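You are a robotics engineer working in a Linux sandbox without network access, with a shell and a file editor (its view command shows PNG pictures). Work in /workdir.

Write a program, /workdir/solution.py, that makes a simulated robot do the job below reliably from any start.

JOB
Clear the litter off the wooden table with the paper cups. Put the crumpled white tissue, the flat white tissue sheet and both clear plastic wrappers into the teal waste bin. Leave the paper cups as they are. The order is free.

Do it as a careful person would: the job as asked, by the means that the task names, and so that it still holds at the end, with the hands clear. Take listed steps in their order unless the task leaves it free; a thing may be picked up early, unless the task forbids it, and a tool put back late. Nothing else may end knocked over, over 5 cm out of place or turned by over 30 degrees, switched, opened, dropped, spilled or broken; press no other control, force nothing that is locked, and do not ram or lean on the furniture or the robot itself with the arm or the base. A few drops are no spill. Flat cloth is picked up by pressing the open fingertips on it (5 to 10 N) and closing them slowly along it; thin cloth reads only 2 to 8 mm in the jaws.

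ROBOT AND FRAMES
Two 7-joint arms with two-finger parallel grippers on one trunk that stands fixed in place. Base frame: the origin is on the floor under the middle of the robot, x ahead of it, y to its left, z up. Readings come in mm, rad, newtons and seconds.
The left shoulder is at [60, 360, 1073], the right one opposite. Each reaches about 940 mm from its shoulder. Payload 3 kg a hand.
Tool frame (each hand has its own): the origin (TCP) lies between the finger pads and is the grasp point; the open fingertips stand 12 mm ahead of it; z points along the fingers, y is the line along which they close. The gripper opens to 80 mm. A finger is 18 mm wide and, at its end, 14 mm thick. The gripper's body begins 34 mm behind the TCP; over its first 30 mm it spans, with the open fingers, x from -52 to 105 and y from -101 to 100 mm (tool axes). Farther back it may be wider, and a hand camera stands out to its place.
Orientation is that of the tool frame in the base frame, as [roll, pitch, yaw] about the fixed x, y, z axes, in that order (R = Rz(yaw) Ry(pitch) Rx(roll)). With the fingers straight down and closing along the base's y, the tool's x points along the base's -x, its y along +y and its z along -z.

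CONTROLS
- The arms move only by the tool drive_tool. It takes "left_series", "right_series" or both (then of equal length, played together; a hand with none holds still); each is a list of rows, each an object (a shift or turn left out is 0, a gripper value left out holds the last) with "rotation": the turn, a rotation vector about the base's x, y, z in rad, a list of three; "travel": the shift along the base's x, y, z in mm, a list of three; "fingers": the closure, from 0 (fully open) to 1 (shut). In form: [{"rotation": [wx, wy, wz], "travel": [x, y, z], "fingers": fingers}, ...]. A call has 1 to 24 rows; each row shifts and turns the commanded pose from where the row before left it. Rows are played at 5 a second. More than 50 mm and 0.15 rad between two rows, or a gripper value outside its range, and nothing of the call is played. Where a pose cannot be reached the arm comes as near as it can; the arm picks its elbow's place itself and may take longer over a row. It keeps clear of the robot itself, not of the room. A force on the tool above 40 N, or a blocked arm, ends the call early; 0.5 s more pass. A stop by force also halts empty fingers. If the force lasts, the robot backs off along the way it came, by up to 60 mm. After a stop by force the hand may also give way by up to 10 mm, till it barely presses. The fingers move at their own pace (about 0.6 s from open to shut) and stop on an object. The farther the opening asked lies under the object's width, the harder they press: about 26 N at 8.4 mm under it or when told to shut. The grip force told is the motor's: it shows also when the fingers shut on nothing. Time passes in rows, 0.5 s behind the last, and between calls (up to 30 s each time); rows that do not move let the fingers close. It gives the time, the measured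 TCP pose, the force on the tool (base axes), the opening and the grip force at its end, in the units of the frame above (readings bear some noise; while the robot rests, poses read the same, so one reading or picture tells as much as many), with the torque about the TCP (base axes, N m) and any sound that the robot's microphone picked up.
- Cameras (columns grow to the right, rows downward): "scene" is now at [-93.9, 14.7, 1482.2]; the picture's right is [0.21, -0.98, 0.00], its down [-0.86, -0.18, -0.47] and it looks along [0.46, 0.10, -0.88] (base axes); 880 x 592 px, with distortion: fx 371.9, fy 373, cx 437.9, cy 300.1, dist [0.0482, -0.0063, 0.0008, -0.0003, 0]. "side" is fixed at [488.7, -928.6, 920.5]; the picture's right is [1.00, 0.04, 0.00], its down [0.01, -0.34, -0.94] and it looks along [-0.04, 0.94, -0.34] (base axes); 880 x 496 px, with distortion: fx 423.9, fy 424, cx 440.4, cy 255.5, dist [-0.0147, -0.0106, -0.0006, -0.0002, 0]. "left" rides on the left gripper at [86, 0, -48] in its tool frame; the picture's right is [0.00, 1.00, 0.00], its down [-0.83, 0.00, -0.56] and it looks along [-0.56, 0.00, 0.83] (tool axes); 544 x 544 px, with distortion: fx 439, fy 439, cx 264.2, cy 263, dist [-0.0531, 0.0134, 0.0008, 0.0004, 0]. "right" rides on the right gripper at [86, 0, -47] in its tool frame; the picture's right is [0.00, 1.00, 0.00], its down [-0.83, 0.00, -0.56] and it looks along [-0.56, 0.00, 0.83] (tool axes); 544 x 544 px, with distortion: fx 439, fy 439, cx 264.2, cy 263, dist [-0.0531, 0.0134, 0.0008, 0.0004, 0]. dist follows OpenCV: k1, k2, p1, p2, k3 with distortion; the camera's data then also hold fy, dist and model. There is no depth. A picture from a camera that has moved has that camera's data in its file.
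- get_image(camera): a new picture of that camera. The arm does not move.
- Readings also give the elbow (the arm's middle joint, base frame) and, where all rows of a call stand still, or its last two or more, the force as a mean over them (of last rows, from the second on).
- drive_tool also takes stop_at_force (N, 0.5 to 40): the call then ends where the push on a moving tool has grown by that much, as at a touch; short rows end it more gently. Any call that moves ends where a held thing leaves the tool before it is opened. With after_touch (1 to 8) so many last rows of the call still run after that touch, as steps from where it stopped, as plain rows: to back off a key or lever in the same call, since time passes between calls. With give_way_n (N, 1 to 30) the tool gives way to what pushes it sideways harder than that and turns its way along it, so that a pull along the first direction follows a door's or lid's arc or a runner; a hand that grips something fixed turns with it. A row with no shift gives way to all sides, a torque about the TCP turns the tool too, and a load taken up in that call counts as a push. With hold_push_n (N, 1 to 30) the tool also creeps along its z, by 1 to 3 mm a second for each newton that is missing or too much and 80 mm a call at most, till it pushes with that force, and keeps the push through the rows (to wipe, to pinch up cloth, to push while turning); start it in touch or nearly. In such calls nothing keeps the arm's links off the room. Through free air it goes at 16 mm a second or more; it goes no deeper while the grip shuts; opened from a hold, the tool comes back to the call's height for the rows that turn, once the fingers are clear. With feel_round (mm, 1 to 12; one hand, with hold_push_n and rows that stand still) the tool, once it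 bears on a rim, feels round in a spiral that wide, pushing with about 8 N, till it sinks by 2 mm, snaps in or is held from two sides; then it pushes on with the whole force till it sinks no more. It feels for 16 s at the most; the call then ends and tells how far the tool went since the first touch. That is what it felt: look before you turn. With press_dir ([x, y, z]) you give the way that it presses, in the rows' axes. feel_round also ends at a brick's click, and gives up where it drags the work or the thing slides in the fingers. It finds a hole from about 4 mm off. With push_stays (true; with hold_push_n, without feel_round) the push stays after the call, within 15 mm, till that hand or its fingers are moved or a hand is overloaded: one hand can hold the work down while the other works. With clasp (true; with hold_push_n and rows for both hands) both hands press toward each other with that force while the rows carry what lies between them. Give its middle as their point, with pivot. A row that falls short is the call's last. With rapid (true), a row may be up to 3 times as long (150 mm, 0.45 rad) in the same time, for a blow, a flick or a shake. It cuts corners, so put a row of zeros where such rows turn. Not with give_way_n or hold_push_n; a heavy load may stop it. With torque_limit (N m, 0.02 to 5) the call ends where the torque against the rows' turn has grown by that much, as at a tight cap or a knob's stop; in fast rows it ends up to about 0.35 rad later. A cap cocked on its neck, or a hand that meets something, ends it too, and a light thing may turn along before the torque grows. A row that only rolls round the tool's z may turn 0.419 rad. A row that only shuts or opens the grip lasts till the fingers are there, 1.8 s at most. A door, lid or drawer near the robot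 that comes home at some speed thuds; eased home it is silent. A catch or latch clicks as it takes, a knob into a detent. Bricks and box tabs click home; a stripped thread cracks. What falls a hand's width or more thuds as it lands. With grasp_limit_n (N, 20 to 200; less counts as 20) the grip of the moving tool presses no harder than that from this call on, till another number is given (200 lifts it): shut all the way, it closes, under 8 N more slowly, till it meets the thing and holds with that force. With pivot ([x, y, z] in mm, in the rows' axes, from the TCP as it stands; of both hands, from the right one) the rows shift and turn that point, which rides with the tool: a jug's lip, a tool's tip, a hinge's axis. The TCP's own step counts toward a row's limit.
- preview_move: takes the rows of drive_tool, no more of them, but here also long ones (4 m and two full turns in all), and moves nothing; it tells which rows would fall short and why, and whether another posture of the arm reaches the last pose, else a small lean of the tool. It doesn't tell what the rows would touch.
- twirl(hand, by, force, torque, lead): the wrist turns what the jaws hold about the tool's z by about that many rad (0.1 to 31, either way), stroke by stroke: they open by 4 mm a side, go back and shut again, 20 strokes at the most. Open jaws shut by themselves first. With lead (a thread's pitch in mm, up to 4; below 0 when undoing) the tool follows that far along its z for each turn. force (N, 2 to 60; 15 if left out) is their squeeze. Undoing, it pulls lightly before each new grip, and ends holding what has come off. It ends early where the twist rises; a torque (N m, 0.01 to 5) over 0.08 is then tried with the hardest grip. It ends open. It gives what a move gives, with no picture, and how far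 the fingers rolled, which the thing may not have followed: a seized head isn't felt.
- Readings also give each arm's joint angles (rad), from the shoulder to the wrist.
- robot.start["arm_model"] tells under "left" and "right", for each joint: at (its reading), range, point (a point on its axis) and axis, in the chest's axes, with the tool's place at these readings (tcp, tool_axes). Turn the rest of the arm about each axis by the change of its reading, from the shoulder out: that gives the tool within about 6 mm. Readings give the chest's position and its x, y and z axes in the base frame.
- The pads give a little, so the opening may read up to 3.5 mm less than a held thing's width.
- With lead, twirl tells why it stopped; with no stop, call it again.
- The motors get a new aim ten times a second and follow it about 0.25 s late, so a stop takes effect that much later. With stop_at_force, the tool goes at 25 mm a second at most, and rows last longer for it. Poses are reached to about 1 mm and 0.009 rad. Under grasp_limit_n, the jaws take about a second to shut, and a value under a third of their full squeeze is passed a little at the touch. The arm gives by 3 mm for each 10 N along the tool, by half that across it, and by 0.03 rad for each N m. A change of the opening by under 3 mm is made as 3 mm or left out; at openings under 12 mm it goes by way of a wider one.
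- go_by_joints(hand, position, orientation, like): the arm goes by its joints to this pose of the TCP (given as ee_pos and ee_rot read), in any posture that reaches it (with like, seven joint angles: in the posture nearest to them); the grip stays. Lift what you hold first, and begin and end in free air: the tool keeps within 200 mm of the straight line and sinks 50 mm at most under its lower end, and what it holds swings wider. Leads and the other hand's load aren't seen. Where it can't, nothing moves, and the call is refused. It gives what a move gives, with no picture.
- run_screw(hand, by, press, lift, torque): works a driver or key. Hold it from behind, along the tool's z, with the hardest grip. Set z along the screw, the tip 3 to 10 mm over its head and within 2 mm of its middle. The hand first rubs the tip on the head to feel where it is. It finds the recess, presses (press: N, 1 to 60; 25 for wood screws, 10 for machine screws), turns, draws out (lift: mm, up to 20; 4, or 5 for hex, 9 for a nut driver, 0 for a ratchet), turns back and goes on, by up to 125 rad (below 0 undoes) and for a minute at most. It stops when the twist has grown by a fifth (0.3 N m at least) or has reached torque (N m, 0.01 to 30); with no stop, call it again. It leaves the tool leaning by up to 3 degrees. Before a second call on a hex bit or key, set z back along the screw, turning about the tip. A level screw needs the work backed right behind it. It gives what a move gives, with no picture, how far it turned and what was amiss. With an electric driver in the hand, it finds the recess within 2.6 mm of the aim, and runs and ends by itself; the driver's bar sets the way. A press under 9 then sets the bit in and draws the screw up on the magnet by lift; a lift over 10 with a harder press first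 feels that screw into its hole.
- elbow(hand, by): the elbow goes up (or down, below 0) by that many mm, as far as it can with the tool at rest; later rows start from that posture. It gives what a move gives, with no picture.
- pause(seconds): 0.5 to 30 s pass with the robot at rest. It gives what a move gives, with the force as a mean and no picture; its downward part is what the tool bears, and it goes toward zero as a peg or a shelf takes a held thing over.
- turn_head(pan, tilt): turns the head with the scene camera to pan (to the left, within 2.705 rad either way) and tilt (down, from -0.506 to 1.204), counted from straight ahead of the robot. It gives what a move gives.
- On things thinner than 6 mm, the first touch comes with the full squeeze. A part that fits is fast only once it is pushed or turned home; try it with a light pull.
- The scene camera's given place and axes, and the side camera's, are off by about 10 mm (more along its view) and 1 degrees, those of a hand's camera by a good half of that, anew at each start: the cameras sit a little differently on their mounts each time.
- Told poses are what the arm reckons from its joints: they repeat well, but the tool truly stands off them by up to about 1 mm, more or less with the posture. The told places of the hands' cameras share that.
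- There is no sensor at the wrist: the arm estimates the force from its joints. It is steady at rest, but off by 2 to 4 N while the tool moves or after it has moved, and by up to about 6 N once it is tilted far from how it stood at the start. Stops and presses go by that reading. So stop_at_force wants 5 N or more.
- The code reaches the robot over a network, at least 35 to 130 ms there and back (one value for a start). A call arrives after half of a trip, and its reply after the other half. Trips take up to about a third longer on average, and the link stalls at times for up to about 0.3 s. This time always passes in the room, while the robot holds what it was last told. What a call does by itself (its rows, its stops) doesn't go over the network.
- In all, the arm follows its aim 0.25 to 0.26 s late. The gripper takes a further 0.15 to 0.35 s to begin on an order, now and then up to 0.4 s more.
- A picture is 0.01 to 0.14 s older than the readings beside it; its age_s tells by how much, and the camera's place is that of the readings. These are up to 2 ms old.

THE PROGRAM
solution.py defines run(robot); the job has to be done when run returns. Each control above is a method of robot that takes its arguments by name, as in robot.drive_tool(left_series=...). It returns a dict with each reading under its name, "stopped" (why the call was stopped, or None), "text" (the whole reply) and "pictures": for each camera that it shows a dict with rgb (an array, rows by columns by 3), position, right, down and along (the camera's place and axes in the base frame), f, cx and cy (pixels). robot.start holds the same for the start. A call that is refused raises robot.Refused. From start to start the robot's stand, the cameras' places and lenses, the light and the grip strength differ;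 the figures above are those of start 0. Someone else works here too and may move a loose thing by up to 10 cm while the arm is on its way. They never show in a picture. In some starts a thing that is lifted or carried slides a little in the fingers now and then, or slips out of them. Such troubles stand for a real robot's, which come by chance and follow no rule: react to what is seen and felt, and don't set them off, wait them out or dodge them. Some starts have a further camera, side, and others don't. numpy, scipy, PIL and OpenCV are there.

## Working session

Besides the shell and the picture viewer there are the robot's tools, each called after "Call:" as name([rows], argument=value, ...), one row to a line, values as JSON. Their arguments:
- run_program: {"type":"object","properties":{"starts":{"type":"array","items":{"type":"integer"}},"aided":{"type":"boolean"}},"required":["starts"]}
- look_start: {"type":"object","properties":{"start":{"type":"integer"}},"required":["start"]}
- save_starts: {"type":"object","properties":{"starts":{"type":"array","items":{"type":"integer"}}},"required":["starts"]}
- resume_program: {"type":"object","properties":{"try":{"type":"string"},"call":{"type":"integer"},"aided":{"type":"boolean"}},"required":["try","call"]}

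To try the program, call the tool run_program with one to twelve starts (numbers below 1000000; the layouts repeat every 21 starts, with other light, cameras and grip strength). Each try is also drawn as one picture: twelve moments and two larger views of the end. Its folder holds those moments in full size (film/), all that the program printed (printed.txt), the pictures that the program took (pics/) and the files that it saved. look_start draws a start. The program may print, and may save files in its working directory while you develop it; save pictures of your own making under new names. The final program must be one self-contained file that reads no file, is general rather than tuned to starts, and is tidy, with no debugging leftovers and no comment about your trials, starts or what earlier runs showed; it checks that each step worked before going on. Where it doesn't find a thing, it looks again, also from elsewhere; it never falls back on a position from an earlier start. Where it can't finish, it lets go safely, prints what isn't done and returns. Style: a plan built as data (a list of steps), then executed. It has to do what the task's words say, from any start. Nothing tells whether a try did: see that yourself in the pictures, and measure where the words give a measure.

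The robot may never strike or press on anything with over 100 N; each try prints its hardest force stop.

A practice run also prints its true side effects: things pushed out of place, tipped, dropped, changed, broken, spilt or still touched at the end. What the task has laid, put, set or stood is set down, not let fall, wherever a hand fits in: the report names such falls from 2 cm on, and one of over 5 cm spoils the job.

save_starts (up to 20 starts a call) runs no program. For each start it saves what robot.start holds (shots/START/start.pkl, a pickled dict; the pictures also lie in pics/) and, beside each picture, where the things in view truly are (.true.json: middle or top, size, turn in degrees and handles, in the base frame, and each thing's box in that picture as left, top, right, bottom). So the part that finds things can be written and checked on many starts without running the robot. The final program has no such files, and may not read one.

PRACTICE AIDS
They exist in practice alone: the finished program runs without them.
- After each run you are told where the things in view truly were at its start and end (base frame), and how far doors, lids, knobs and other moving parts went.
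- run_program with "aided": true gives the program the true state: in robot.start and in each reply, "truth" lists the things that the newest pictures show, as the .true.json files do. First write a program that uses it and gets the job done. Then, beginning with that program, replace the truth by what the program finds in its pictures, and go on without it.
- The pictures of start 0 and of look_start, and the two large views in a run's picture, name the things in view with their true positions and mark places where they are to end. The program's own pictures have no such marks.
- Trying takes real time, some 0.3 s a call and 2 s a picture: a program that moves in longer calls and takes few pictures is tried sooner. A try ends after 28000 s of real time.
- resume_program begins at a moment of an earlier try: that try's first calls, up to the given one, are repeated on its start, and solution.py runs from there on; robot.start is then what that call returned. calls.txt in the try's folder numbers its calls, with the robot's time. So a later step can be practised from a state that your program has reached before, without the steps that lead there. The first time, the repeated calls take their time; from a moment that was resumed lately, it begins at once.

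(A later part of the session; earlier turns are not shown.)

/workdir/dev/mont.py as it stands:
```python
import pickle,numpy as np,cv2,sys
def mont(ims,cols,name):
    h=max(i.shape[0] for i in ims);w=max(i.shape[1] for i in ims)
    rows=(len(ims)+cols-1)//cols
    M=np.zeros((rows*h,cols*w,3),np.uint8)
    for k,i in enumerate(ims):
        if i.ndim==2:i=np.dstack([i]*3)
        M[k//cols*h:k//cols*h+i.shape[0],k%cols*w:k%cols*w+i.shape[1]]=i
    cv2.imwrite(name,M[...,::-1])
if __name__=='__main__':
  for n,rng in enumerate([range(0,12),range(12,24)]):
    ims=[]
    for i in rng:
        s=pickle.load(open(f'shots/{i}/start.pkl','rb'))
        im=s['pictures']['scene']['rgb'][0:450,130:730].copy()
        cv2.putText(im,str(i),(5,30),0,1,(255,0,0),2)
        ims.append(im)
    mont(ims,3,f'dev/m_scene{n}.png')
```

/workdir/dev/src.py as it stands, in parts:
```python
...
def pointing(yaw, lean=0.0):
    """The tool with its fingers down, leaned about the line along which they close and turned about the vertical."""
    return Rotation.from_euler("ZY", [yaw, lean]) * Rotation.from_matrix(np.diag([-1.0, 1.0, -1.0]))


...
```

View /workdir/runs/009_start40/film.png

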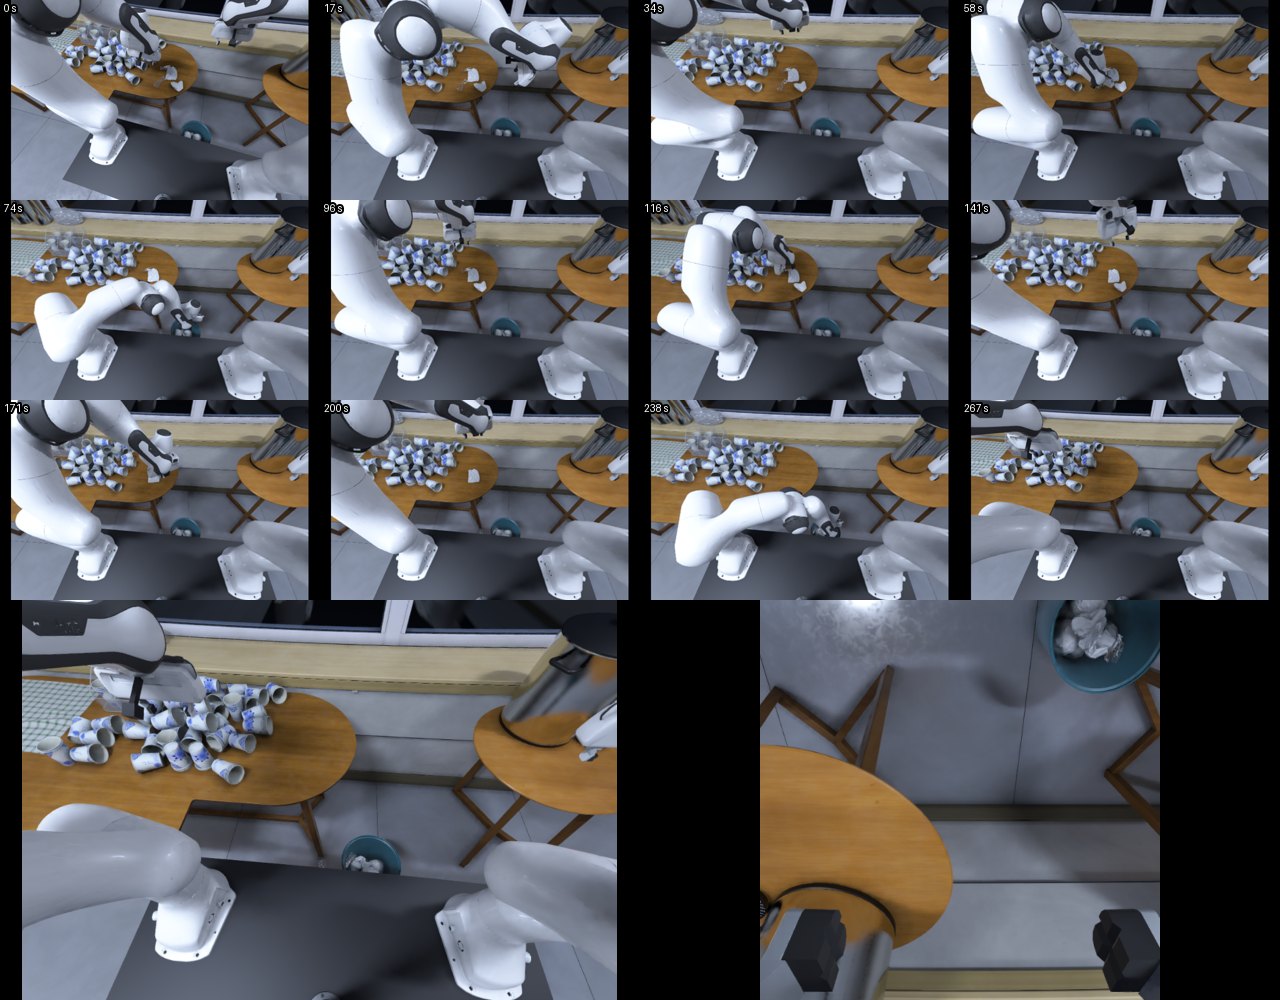

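```bash
cd /workdir/runs; cut -c1-210 009_start40/log.txt | sed -n 1,82p
```

```text
r 4.0 13 {} [ 330.9 -520.5 1079.4] -0.0 F [1.1, 1.0, -0.1] w 80.0 0.1 None 
l 5.8 6 {} [ 399.7  419.8 1079.6] 0.0 F [-1.3, 0.2, -1.0] w 80.0 0.2 None 
l 7.0 3 {} [ 399.4  420.1 1079.5] -0.0 F [-1.0, 0.4, -0.7] w 80.0 0.0 None 
l 7.7 1 {} [ 400.3  420.5 1080.9] -0.0 F [-1.1, 0.8, -1.0] w 80.0 0.1 None 
  preview [ 409. -213.  855.] 0.0 0.5 True every row is in reach
l 13.4 17 {} [ 408.5 -213.7  853.6] -0.0 F [0.0, 2.9, -0.9] w 80.0 0.1 None 
  preview [ 419. -127.  969.] -1.6 0.4 True every row is in reach
l 16.8 13 {} [ 419.5 -127.6  969.8] -1.6 F [1.0, 0.1, -2.3] w 80.0 0.0 None 
RIM Rim(middle=array([ 341.75239061, -173.82154842]), height=np.float64(294.62340878763933), radius=np.float64(140.28934271581403))
l 20.4 14 {} [ 399.2  419.4 1081. ] 0.0 F [0.6, 1.7, -1.4] w 80.0 0.0 None 
  preview [ 509.   54. 1110.] 0.7 0.2 True every row is in reach
l 25.2 10 {} [ 509.9   54.9 1109.9] 0.7 F [-0.4, 0.7, -1.4] w 80.0 0.1 None 
  preview [ 590.  126. 1066.] -0.4 0.45 True every row is in reach
l 28.5 9 {} [ 589.3  125.5 1065.5] -0.4 F [1.7, 1.3, -0.8] w 80.0 0.1 None 
  preview [ 597.  257. 1113.] -1.6 0.15 True every row is in reach
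l 31.3 10 {} [ 597.6  257.6 1113. ] -1.6 F [0.4, 1.5, -1.3] w 80.0 0.1 None 
  preview [ 646.  144. 1071.] -2.8 0.3 True every row is in reach
l 34.1 10 {} [ 646.4  142.8 1070.5] -2.8 F [-1.8, 0.0, -1.0] w 80.0 0.0 None 
CAL [ 4.3 -0.2 -5. ] [-0.51 -0.23  0.52] 713.6901011256795
MAP [593. 125.] 713.6901011256795 [('t', [650.0, 146.0], 3, 11234), ('t', [530.0, 71.0], 27, 5517), ('w', [542.0, 213.0], 0, 4340), ('w', [690.0, 222.0], 0, 1921)]
MAP [593. 125.] 713.6901011256795 [('t', [650.0, 146.0], 3, 11234), ('t', [530.0, 71.0], 27, 5517), ('w', [542.0, 213.0], 0, 4340), ('w', [690.0, 222.0], 0, 1921)]
  preview [542. 212. 726.] -0.52 0.0 True every row is in reach
GRASP wrapper [542. 212.] -0.52 64
l 41.4 18 {} [542.2 211.5 934.6] -0.52 F [-1.7, 0.9, -0.3] w 80.0 0.0 None 
l 42.8 4 {} [542.  212.  813.2] -0.52 F [-1.1, -0.5, -0.2] w 80.0 0.1 None 
STILL True 1.0 [0.35 0.43 0.54]
l 44.5 3 {} [541.9 212.  813.3] -0.52 F [-0.8, 0.1, -0.4] w 64.0 0.1 None 
l 45.9 4 {} [542.1 211.9 747.3] -0.52 F [-0.2, 0.5, -0.9] w 64.0 0.1 None 
l 48.9 13 {'stop_at_force': 5} [542.  211.5 722.5] -0.52 F [-0.3, 0.6, 1.6] w 64.0 0.0 stopped in row 12 (left hand): the force on the tool changed by as much as was asked; the commanded pose now lies on the ro
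l 57.7 16 {'hold_push_n': 6} [542.2 211.9 722.3] -0.53 F [0.5, 0.0, 4.6] w 1.8 14.8 None 
l 60.3 10 {} [542.4 211.7 861.6] -0.53 F [-0.5, 0.7, -1.8] w 1.8 14.3 None 
l 63.1 11 {} [ 341.8 -173.1  863.8] 0.0 F [-0.6, 2.6, 0.0] w 1.8 14.5 None 
RIM Rim(middle=array([ 356.10906545, -174.51122902]), height=np.float64(294.62340878763933), radius=np.float64(140.28934271581403))
l 64.0 1 {} [ 356.1 -174.6  864.1] -0.0 F [-0.7, 2.4, -1.2] w 1.8 15.1 None 
  preview [ 356. -175.  345.] 0.0 0.0 False left hand would fall short: row 12, 13 (row 12: joint 2 at its end (1 is at the shoulder); short by 29.0 mm and 0.0 rad; no clear posture reaches the last pose 
  preview [ 356. -175.  365.] 0.0 0.0 False left hand would fall short: row 12, 13 (row 12: joint 2 at its end (1 is at the shoulder); short by 10.0 mm and 0.0 rad; no clear posture reaches the last pose 
  preview [ 356. -175.  385.] 0.0 0.0 False left hand would fall short: row 12 (row 12: joint 2 at its end (1 is at the shoulder); short by 29.0 mm and 0.0 rad; no clear posture reaches the last pose from
  preview [ 356. -175.  405.] 0.0 0.0 False left hand would fall short: row 12 (row 12: joint 2 at its end (1 is at the shoulder); short by 9.0 mm and 0.0 rad; no clear posture reaches the last pose from 
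  preview [ 356. -175.  425.] 0.0 0.0 True every row is in reach
l 67.4 11 {} [ 356.1 -174.1  435.3] -0.0 F [0.3, 0.5, -0.9] w 1.8 14.0 None 
RIM Rim(middle=array([ 394.73267646, -175.00480313]), height=np.float64(294.62340878763933), radius=np.float64(140.28934271581403))
  preview [ 395. -175.  345.] 0.0 0.0 False left hand would fall short: row 1, 2, 3 (row 1: joint 2 at its end (1 is at the shoulder); short by 12.0 mm and 0.0 rad; no clear posture reaches the last pose 
  preview [ 395. -175.  365.] 0.0 0.0 False left hand would fall short: row 1, 2, 3 (row 1: joint 2 at its end (1 is at the shoulder); short by 7.0 mm and 0.0 rad; no clear posture reaches the last pose f
  preview [ 395. -175.  385.] 0.0 0.0 False left hand would fall short: row 1, 2 (row 1: joint 2 at its end (1 is at the shoulder); short by 10.0 mm and 0.0 rad; no clear posture reaches the last pose fro
  preview [ 395. -175.  405.] 0.0 0.0 False left hand would fall short: row 2 (row 2: joint 2 at its end (1 is at the shoulder); short by 25.0 mm and 0.0 rad; no clear posture reaches the last pose from h
  preview [ 395. -175.  425.] 0.0 0.0 False left hand would fall short: row 2 (row 2: joint 2 at its end (1 is at the shoulder); short by 6.0 mm and 0.0 rad; no clear posture reaches the last pose from he
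  preview [ 395. -175.  445.] 0.0 0.0 True every row is in reach
l 69.2 2 {} [ 394.9 -176.   455.1] -0.0 F [0.1, 2.2, -1.1] w 1.8 14.4 None 
l 71.6 5 {} [ 395.  -175.8  454.9] -0.0 F [0.3, 2.2, -1.1] w 79.8 0.0 None 
l 73.5 3 {} [ 395.  -175.8  454.9] -0.0 F [0.2, 2.2, -1.1] w 0.0 31.2 None 
l 75.3 3 {} [ 395.  -175.8  454.9] -0.0 F [0.3, 2.1, -1.1] w 80.0 0.0 None 
l 78.1 11 {} [ 395.2 -174.8  863.6] -0.0 F [0.3, 1.2, -1.7] w 80.0 0.1 None 
  preview [ 526.   76. 1093.] 0.7 0.2 True every row is in reach
l 81.1 10 {} [ 526.4   74.8 1093.3] 0.7 F [1.0, 2.1, -0.9] w 80.0 0.1 None 
  preview [ 606.  148. 1049.] -0.4 0.45 True every row is in reach
l 83.6 9 {} [ 606.2  149.3 1049.8] -0.4 F [1.2, 0.4, -1.0] w 80.0 0.1 None 
  preview [ 614.  280. 1097.] -1.6 0.15 True every row is in reach
l 86.4 10 {} [ 612.5  278.6 1096.6] -1.6 F [0.0, -0.1, -1.7] w 80.0 0.1 None 
  preview [ 663.  166. 1055.] -2.8 0.3 True every row is in reach
l 89.2 10 {} [ 664.   165.6 1054.8] -2.8 F [-2.8, 0.9, -1.3] w 80.0 0.1 None 
MAP [610. 147.] 713.6901011256795 [('t', [650.0, 146.0], 3, 11205), ('t', [530.0, 72.0], 27, 5530), ('w', [690.0, 223.0], 0, 1923)]
  preview [691. 231. 726.] 1.31 0.0 True every row is in reach
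GRASP wrapper [691. 231.] 1.31 64
l 98.1 32 {} [689.8 230.  933.4] 1.31 F [0.0, 1.1, 0.5] w 80.0 0.0 None 
l 99.3 3 {} [690.5 230.8 813.9] 1.3 F [0.2, 1.5, 0.5] w 80.0 0.0 None 
STILL True 1.0 [0.42 0.53 0.62]
l 101.0 3 {} [690.5 230.8 813.6] 1.3 F [0.6, 1.4, 0.1] w 64.0 0.0 None 
l 102.4 4 {} [691.3 230.7 743.9] 1.31 F [-1.3, 0.4, -0.8] w 64.0 0.1 None 
l 105.1 13 {'stop_at_force': 5} [691.2 230.7 722.7] 1.31 F [0.5, 0.9, 1.6] w 64.0 0.0 stopped in row 11 (left hand): the force on the tool changed by as much as was asked; the commanded pose now lies on the row
l 116.1 16 {'hold_push_n': 6} [691.3 230.8 722.2] 1.31 F [-1.1, 0.2, 5.4] w 1.8 39.9 None 
l 118.7 10 {} [691.2 231.  860.7] 1.31 F [-0.3, 0.9, -1.2] w 1.5 39.9 None 
l 121.9 13 {} [ 394.6 -174.3  863. ] 0.0 F [-1.4, 0.7, -1.2] w 1.5 39.9 None 
RIM Rim(middle=array([ 353.06874416, -174.16271071]), height=np.float64(294.62340878763933), radius=np.float64(140.28934271581403))
l 123.0 2 {} [ 352.8 -174.3  864.2] -0.0 F [1.0, 0.7, -1.4] w 1.5 40.3 None 
  preview [ 353. -174.  345.] 0.0 0.0 False left hand would fall short: row 12, 13 (row 12: joint 2 at its end (1 is at the shoulder); short by 29.0 mm and 0.0 rad; no clear posture reaches the last pose 
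  preview [ 353. -174.  365.] 0.0 0.0 False left hand would fall short: row 12, 13 (row 12: joint 2 at its end (1 is at the shoulder); short by 9.0 mm and 0.0 rad; no clear posture reaches the last pose f
  preview [ 353. -174.  385.] 0.0 0.0 False left hand would fall short: row 12 (row 12: joint 2 at its end (1 is at the shoulder); short by 29.0 mm and 0.0 rad; no clear posture reaches the last pose from
  preview [ 353. -174.  405.] 0.0 0.0 False left hand would fall short: row 12 (row 12: joint 2 at its end (1 is at the shoulder); short by 8.0 mm and 0.0 rad; no clear posture reaches the last pose from 
  preview [ 353. -174.  425.] 0.0 0.0 True every row is in reach
l 126.4 11 {} [ 352.3 -174.2  433.9] -0.0 F [0.5, 1.5, -1.0] w 1.5 39.7 None 
RIM Rim(middle=array([ 383.87811884, -158.59770958]), height=np.float64(294.62340878763933), radius=np.float64(140.28934271581403))
  preview [ 384. -159.  345.] 0.0 0.0 False left hand would fall short: row 1, 2, 3 (row 1: joint 2 at its end (1 is at the shoulder); short by 9.0 mm and 0.0 rad; no clear posture reaches the last pose f
```

```bash
cd /workdir/dev; cat > summ.py <<'E'
import sys,glob,re
for run in sorted(glob.glob('/workdir/runs/'+sys.argv[1]+'*')):
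    L=[l.rstrip() for l in open(run+'/log.txt')]
    print('==',run.split('/')[-1],*[l[:46] for l in L if l.startswith('CAL')],*[re.sub(r'[a-zA-Z_=()]+(64)?|(?<=\d)\.\d+','',l) for l in L if l.startswith('RIM')][:1],'maps',sum(l.startswith('MAP') for l in L),'tz',[l.split('] ')[1][:5] for l in L if l.startswith('MAP')][-1:])
    out=None;prev=None
    for l in L:
        if l.startswith('GRASP'):
            if out: print(out)
            out='  '+l[6:7]+l[l.index(' [')-0:];prev=None
        elif out is None: continue
        elif l.startswith('STILL'): out+=' '+l[6]+l[l.index('['):].split()[1]
        elif l.startswith('RIM None'): out+=' RIM-NONE'
        elif l.startswith('l '):
            m=re.match(r'l (\S+) (\d+) (\{.*?\}) \[(.*?)\] (\S+) F \[(.*?)\] w (\S+) (\S+) (.*)',l);p=[float(x) for x in m[4].split()];w,f=float(m[7]),float(m[8])
            if 'stop_at' in m[3]: out+=f' touch{p[2]}'
            elif not m[9].startswith('None'): out+=' STOP<'+m[9][:75]+f'>z{p[2]:.0f}'
            if .3<w<58 and (prev is None or abs(w-prev[0])>.35 or abs(f-prev[1])>3): out+=f' {w}/{f:.0f}'
            if prev and prev[0]<58 and prev[0]>.3 and w>70: out+=f' rel{[round(x) for x in p]}'
            if m[9][4:].strip() and m[9].startswith('None'): out+=' SND:'+m[9][5:30]
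            prev=(w,f)
    print(out)
E
python summ.py 009; grep -h -m1 -o "stopped in row.*" ../runs/009_start40/log.txt; cat > showg.py <<'E'
import sys,glob,pickle,numpy as np,cv2,src as S
from mont import mont
ims=[]
for f in sorted(sum([glob.glob('/workdir/runs/'+a+'*/g*.pkl') for a in sys.argv[1].split(',')],[])):
    d=pickle.load(open(f,'rb'));g=np.nan_to_num(np.clip(d['level'].astype(float)*160+40,0,255)).astype(np.uint8)
    im=np.dstack([g]*3);im[d['room']]=im[d['room']]//2+np.array([110,0,0],np.uint8);im[d['unsure']]=(im[d['unsure']]*.6).astype(np.uint8)
    def out(m,c): cv2.drawContours(im,cv2.findContours(m.astype(np.uint8),cv2.RETR_LIST,cv2.CHAIN_APPROX_NONE)[0],-1,c,1)
    out(d['top'],(255,160,0))
    for k,fl,c in d['pieces']: out(c,(0,255,255) if k=='wrapper' else (0,255,0) if fl else (0,80,255))
    pl,yaw,op=d['grasp'];ax=S.pointing(yaw).as_matrix()[:2,:2].T;h=op/2
    for k,(a,b,c,e) in enumerate([(-9,9,h,h+14),(-9,9,-h-14,-h)]+list(S.HAND_OUTLINE)):
        q=(pl+np.array([[a,c],[a,e],[b,e],[b,c]])@ax-d['corner'])/S.CELL
        cv2.polylines(im,[np.round(q[:,::-1]).astype(np.int32)],True,(255,255,0) if k<2 else (120,120,0),1)
    im=im[::-1,::-1][80:400,80:400].copy();cv2.putText(im,f[-14:-4],(2,12),0,.45,(255,255,255));ims.append(im)
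mont(ims,int(sys.argv[2]),'o.png')
E
python showg.py 009 4
```

```text
== 009_start40 CAL [ 4.3 -0.2 -5. ] [-0.51 -0.23  0.52] 713.6  [ 341, -173], .294, .140 maps 6 tz ['713.6']
  w [542. 212.] -0.52 64 T0.43 touch722.5 1.8/15 rel[395, -176, 455]
  w [691. 231.] 1.31 64 T0.53 touch722.7 1.8/40 rel[384, -159, 434]
  t [508.  54.] -2.62 80.0 T1.06 touch722.2 STOP<stopped in row 5 (left hand): the held thing left the tool; the commanded p>z725 35.2/4 STOP<stopped in row 5 (left hand): the held thing left the tool; the commanded p>z725 25.5/7 18.0/11 RIM-NONE rel[354, -175, 435]
  t [640. 139.] -1.05 60 T1.07 touch723.3 2.2/10 RIM-NONE rel[355, -174, 434]
== 009_start42 CAL [ 1.8  1.6 -1.7] [-0.11 -0.65 -0.16] 707.3  [ 393, -168], .298, .142 maps 6 tz ['707.3']
  w [591. 214.] -0.26 64 T0.49 touch722.7 1.8/21 rel[434, -174, 457]
  w [741. 231.] 1.31 64 T0.57 touch723.1 1.5/35 rel[429, -162, 458]
  t [555.  51.] -2.62 80.0 T1.07 touch722.8 35.6/2 STOP<stopped in row 5 (left hand): the held thing left the tool; the commanded p>z726 26.0/5 16.9/8 STOP<stopped in row 2 (left hand): the held thing left the tool; the commanded p>z727 7.5/35 7.0/34 RIM-NONE rel[397, -174, 438]
  t [693. 143.] -1.05 60 T1.07 touch723.9 2.0/18 RIM-NONE rel[398, -174, 439]
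== 009_start43 CAL [-0.8 -0.8 -2.6] [ 0.28  0.21 -0.33] 708.8  [ 346, -224], .342, .130 maps 6 tz ['706.8']
  w [540. 160.] -0.52 64 T0.49 touch721.9 1.7/29 rel[343, -224, 462]
  w [683. 181.] -1.31 64 T0.59 touch721.7 1.7/5 rel[342, -225, 462]
  t [497.   7.] 0.26 80.0 T1.07 touch721.8 34.8/1 25.7/2 STOP<stopped in row 6 (left hand): the held thing left the tool; the commanded p>z724 10.7/12 17.3/5 rel[341, -226, 462]
  t [642.  92.] -1.05 60 T1.09 touch722.6 2.3/5 rel[341, -224, 462]
stopped in row 12 (left hand): the force on the tool changed by as much as was asked; the commanded pose now lies on the row's line, as far along as the tool got 
```

View /workdir/dev/o.png

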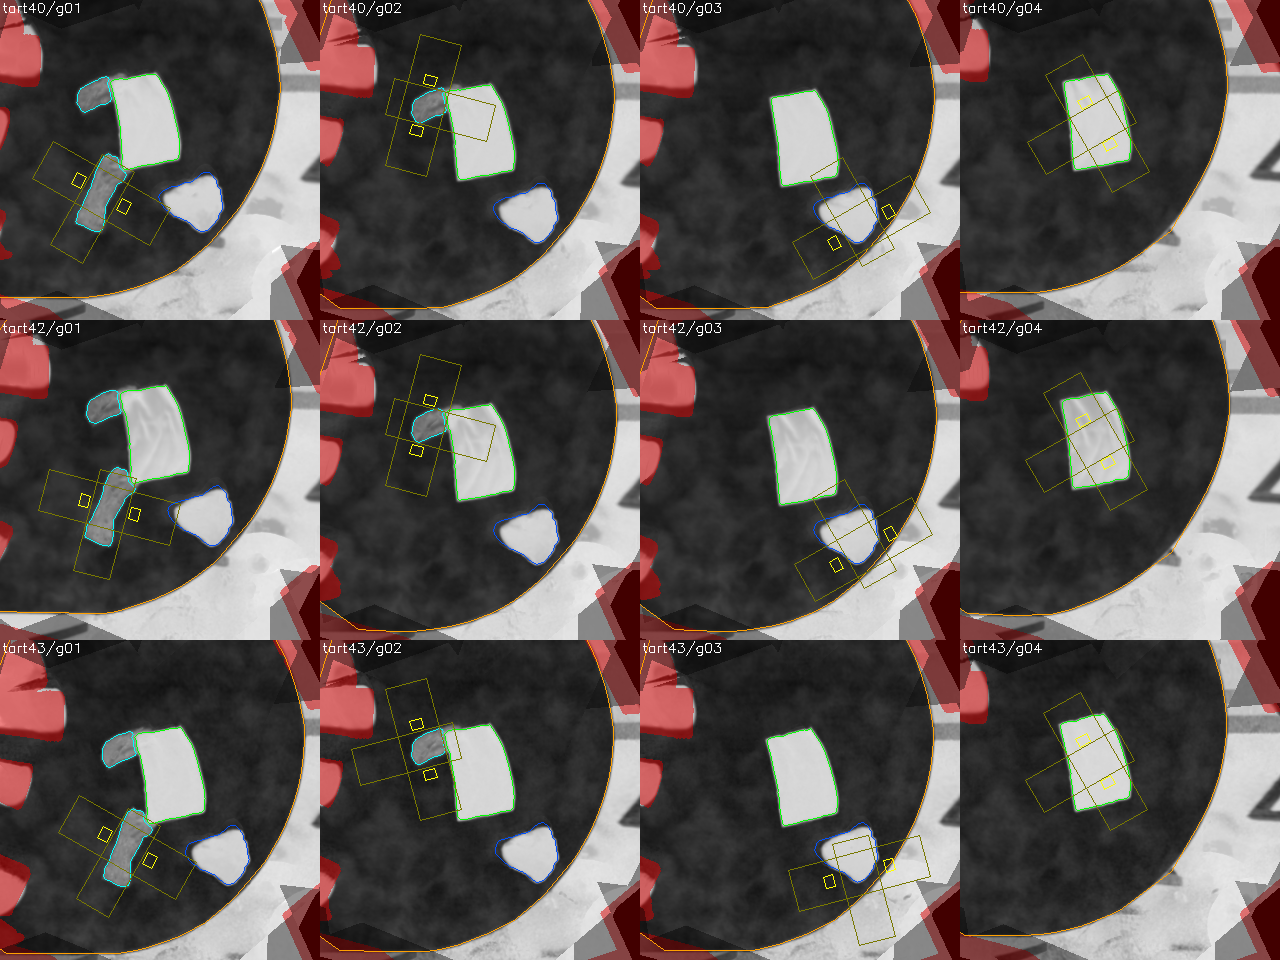

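```bash
cd /workdir/runs; for r in 007_start*; do echo -n "$r: "; grep -E "^left t" $r/printed.txt | awk '{for(i=1;i<=NF;i++) if($i=="w"){w=$(i+1);f=$(i+2)}; if(w<58 && w!=pw) printf "%s/%s ",w,f; pw=w}'; echo; done; grep -A7 "hold_push" 009_start43/log.txt | grep "^l" | cut -c1-130; grep -B1 -A9 "^l.* 6 {} .* w 34.8" 009_start43/log.txt | cut -c1-330
```

```text
007_start10: 1.7/41.8 2.1/2.6 0.0/8.1 28.6/3.5 26.2/3.3 7.6/27.3 1.9/42.2 
007_start3: 1.7/28.2 1.7/27.8 16.0/25.3 6.4/18.3 6.3/17.2 
007_start4: 1.6/26.9 1.6/26.6 8.2/23.8 8.0/22.9 1.8/26.7 
007_start5: 1.5/40.7 1.5/41.1 12.5/40.9 7.6/21.3 
007_start6: 7.2/0.0 10.2/0.0 1.8/37.0 8.0/24.4 
007_start7: 2.0/4.7 1.7/35.5 2.5/35.1 2.0/35.3 1.1/35.3 2.2/4.0 2.0/35.2 
007_start8: 1.6/40.2 1.9/6.0 9.0/39.2 8.7/38.5 
007_start9: 1.7/42.2 1.7/41.7 5.9/31.0 
l 50.9 16 {'hold_push_n': 6} [539.5 161.  721.9] -0.52 F [-1.4, -0.4, 7.1] w 1.7 29.3 None 
l 53.2 9 {} [539.5 160.4 854.9] -0.52 F [0.5, 0.0, -1.6] w 1.7 28.6 None 
l 56.1 11 {} [ 347.7 -223.6  857.7] -0.0 F [0.3, 0.3, 0.1] w 1.7 28.9 None 
l 57.0 1 {} [ 342.1 -225.3  856.6] 0.0 F [-0.1, 0.7, 0.4] w 1.7 29.6 None 
l 106.3 16 {'hold_push_n': 6} [683.2 180.3 721.6] -1.31 F [-1.1, 1.1, 4.6] w 1.7 4.7 None 
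l 108.8 10 {} [683.3 181.1 854.3] -1.31 F [-0.5, 0.2, -0.6] w 1.7 4.3 None 
l 112.2 14 {} [ 322.8 -225.3  856.6] -0.0 F [-0.5, 2.0, 0.7] w 1.7 4.3 None 
l 113.1 1 {} [ 340.6 -225.8  857. ] 0.0 F [0.3, 0.0, -0.1] w 1.7 4.0 None 
l 207.5 16 {'hold_push_n': 6} [642.6  92.1 722.6] -1.05 F [1.0, 0.1, 4.9] w 2.3 4.6 None 
l 209.9 9 {} [642.   92.8 852.8] -1.05 F [0.1, -0.1, -0.2] w 2.2 4.5 None 
l 212.8 12 {} [ 325.2 -225.6  856.5] -0.0 F [1.7, 0.9, 0.5] w 2.2 4.8 None 
l 213.7 1 {} [ 340.1 -225.2  857.4] 0.0 F [0.8, 0.3, 0.7] w 2.2 4.4 None 
l 152.6 1 {} [496.5   6.6 724.5] 0.26 F [0.5, 0.8, 0.4] w 80.0 0.1 None 
l 155.5 6 {} [496.6   6.6 724.5] 0.26 F [0.6, 0.8, 0.3] w 34.8 1.1 None 
l 157.7 6 {} [496.6   6.6 724.5] 0.26 F [0.6, 0.9, 0.3] w 25.7 2.5 None 
l 159.5 6 {} [496.5   6.6 724.5] 0.26 F [0.6, 0.8, 0.4] w 10.7 11.8 stopped in row 6 (left hand): the held thing left the tool; the commanded pose is now the measured one 
l 161.9 9 {} [496.7   6.7 856.7] 0.26 F [1.8, -0.5, -0.1] w 17.3 4.7 None 
l 164.0 8 {} [ 325.4 -225.2  856.5] -0.0 F [0.9, 0.0, -0.7] w 17.3 4.1 None 
RIM Rim(middle=array([ 341.14538146, -225.37314324]), height=np.float64(342.2012805907565), radius=np.float64(130.3477795813799))
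l 164.9 1 {} [ 340.8 -226.   857.1] -0.0 F [0.0, 0.3, 0.4] w 17.3 4.6 None 
  preview [ 341. -225.  392.] 0.0 0.0 False left hand would fall short: row 11, 12 (row 11: joint 2 at its end (1 is at the shoulder); short by 11.0 mm and 0.0 rad; no clear posture reaches the last pose 
  preview [ 341. -225.  412.] 0.0 0.0 False left hand would fall short: row 12 (row 12: joint 2 at its end (1 is at the shoulder); short by 30.0 mm and 0.0 rad; no clear posture reaches the last pose from
  preview [ 341. -225.  432.] 0.0 0.0 False left hand would fall short: row 11 (row 11: joint 2 at its end (1 is at the shoulder); short by 10.0 mm and 0.0 rad; no clear posture reaches the last pose from
```

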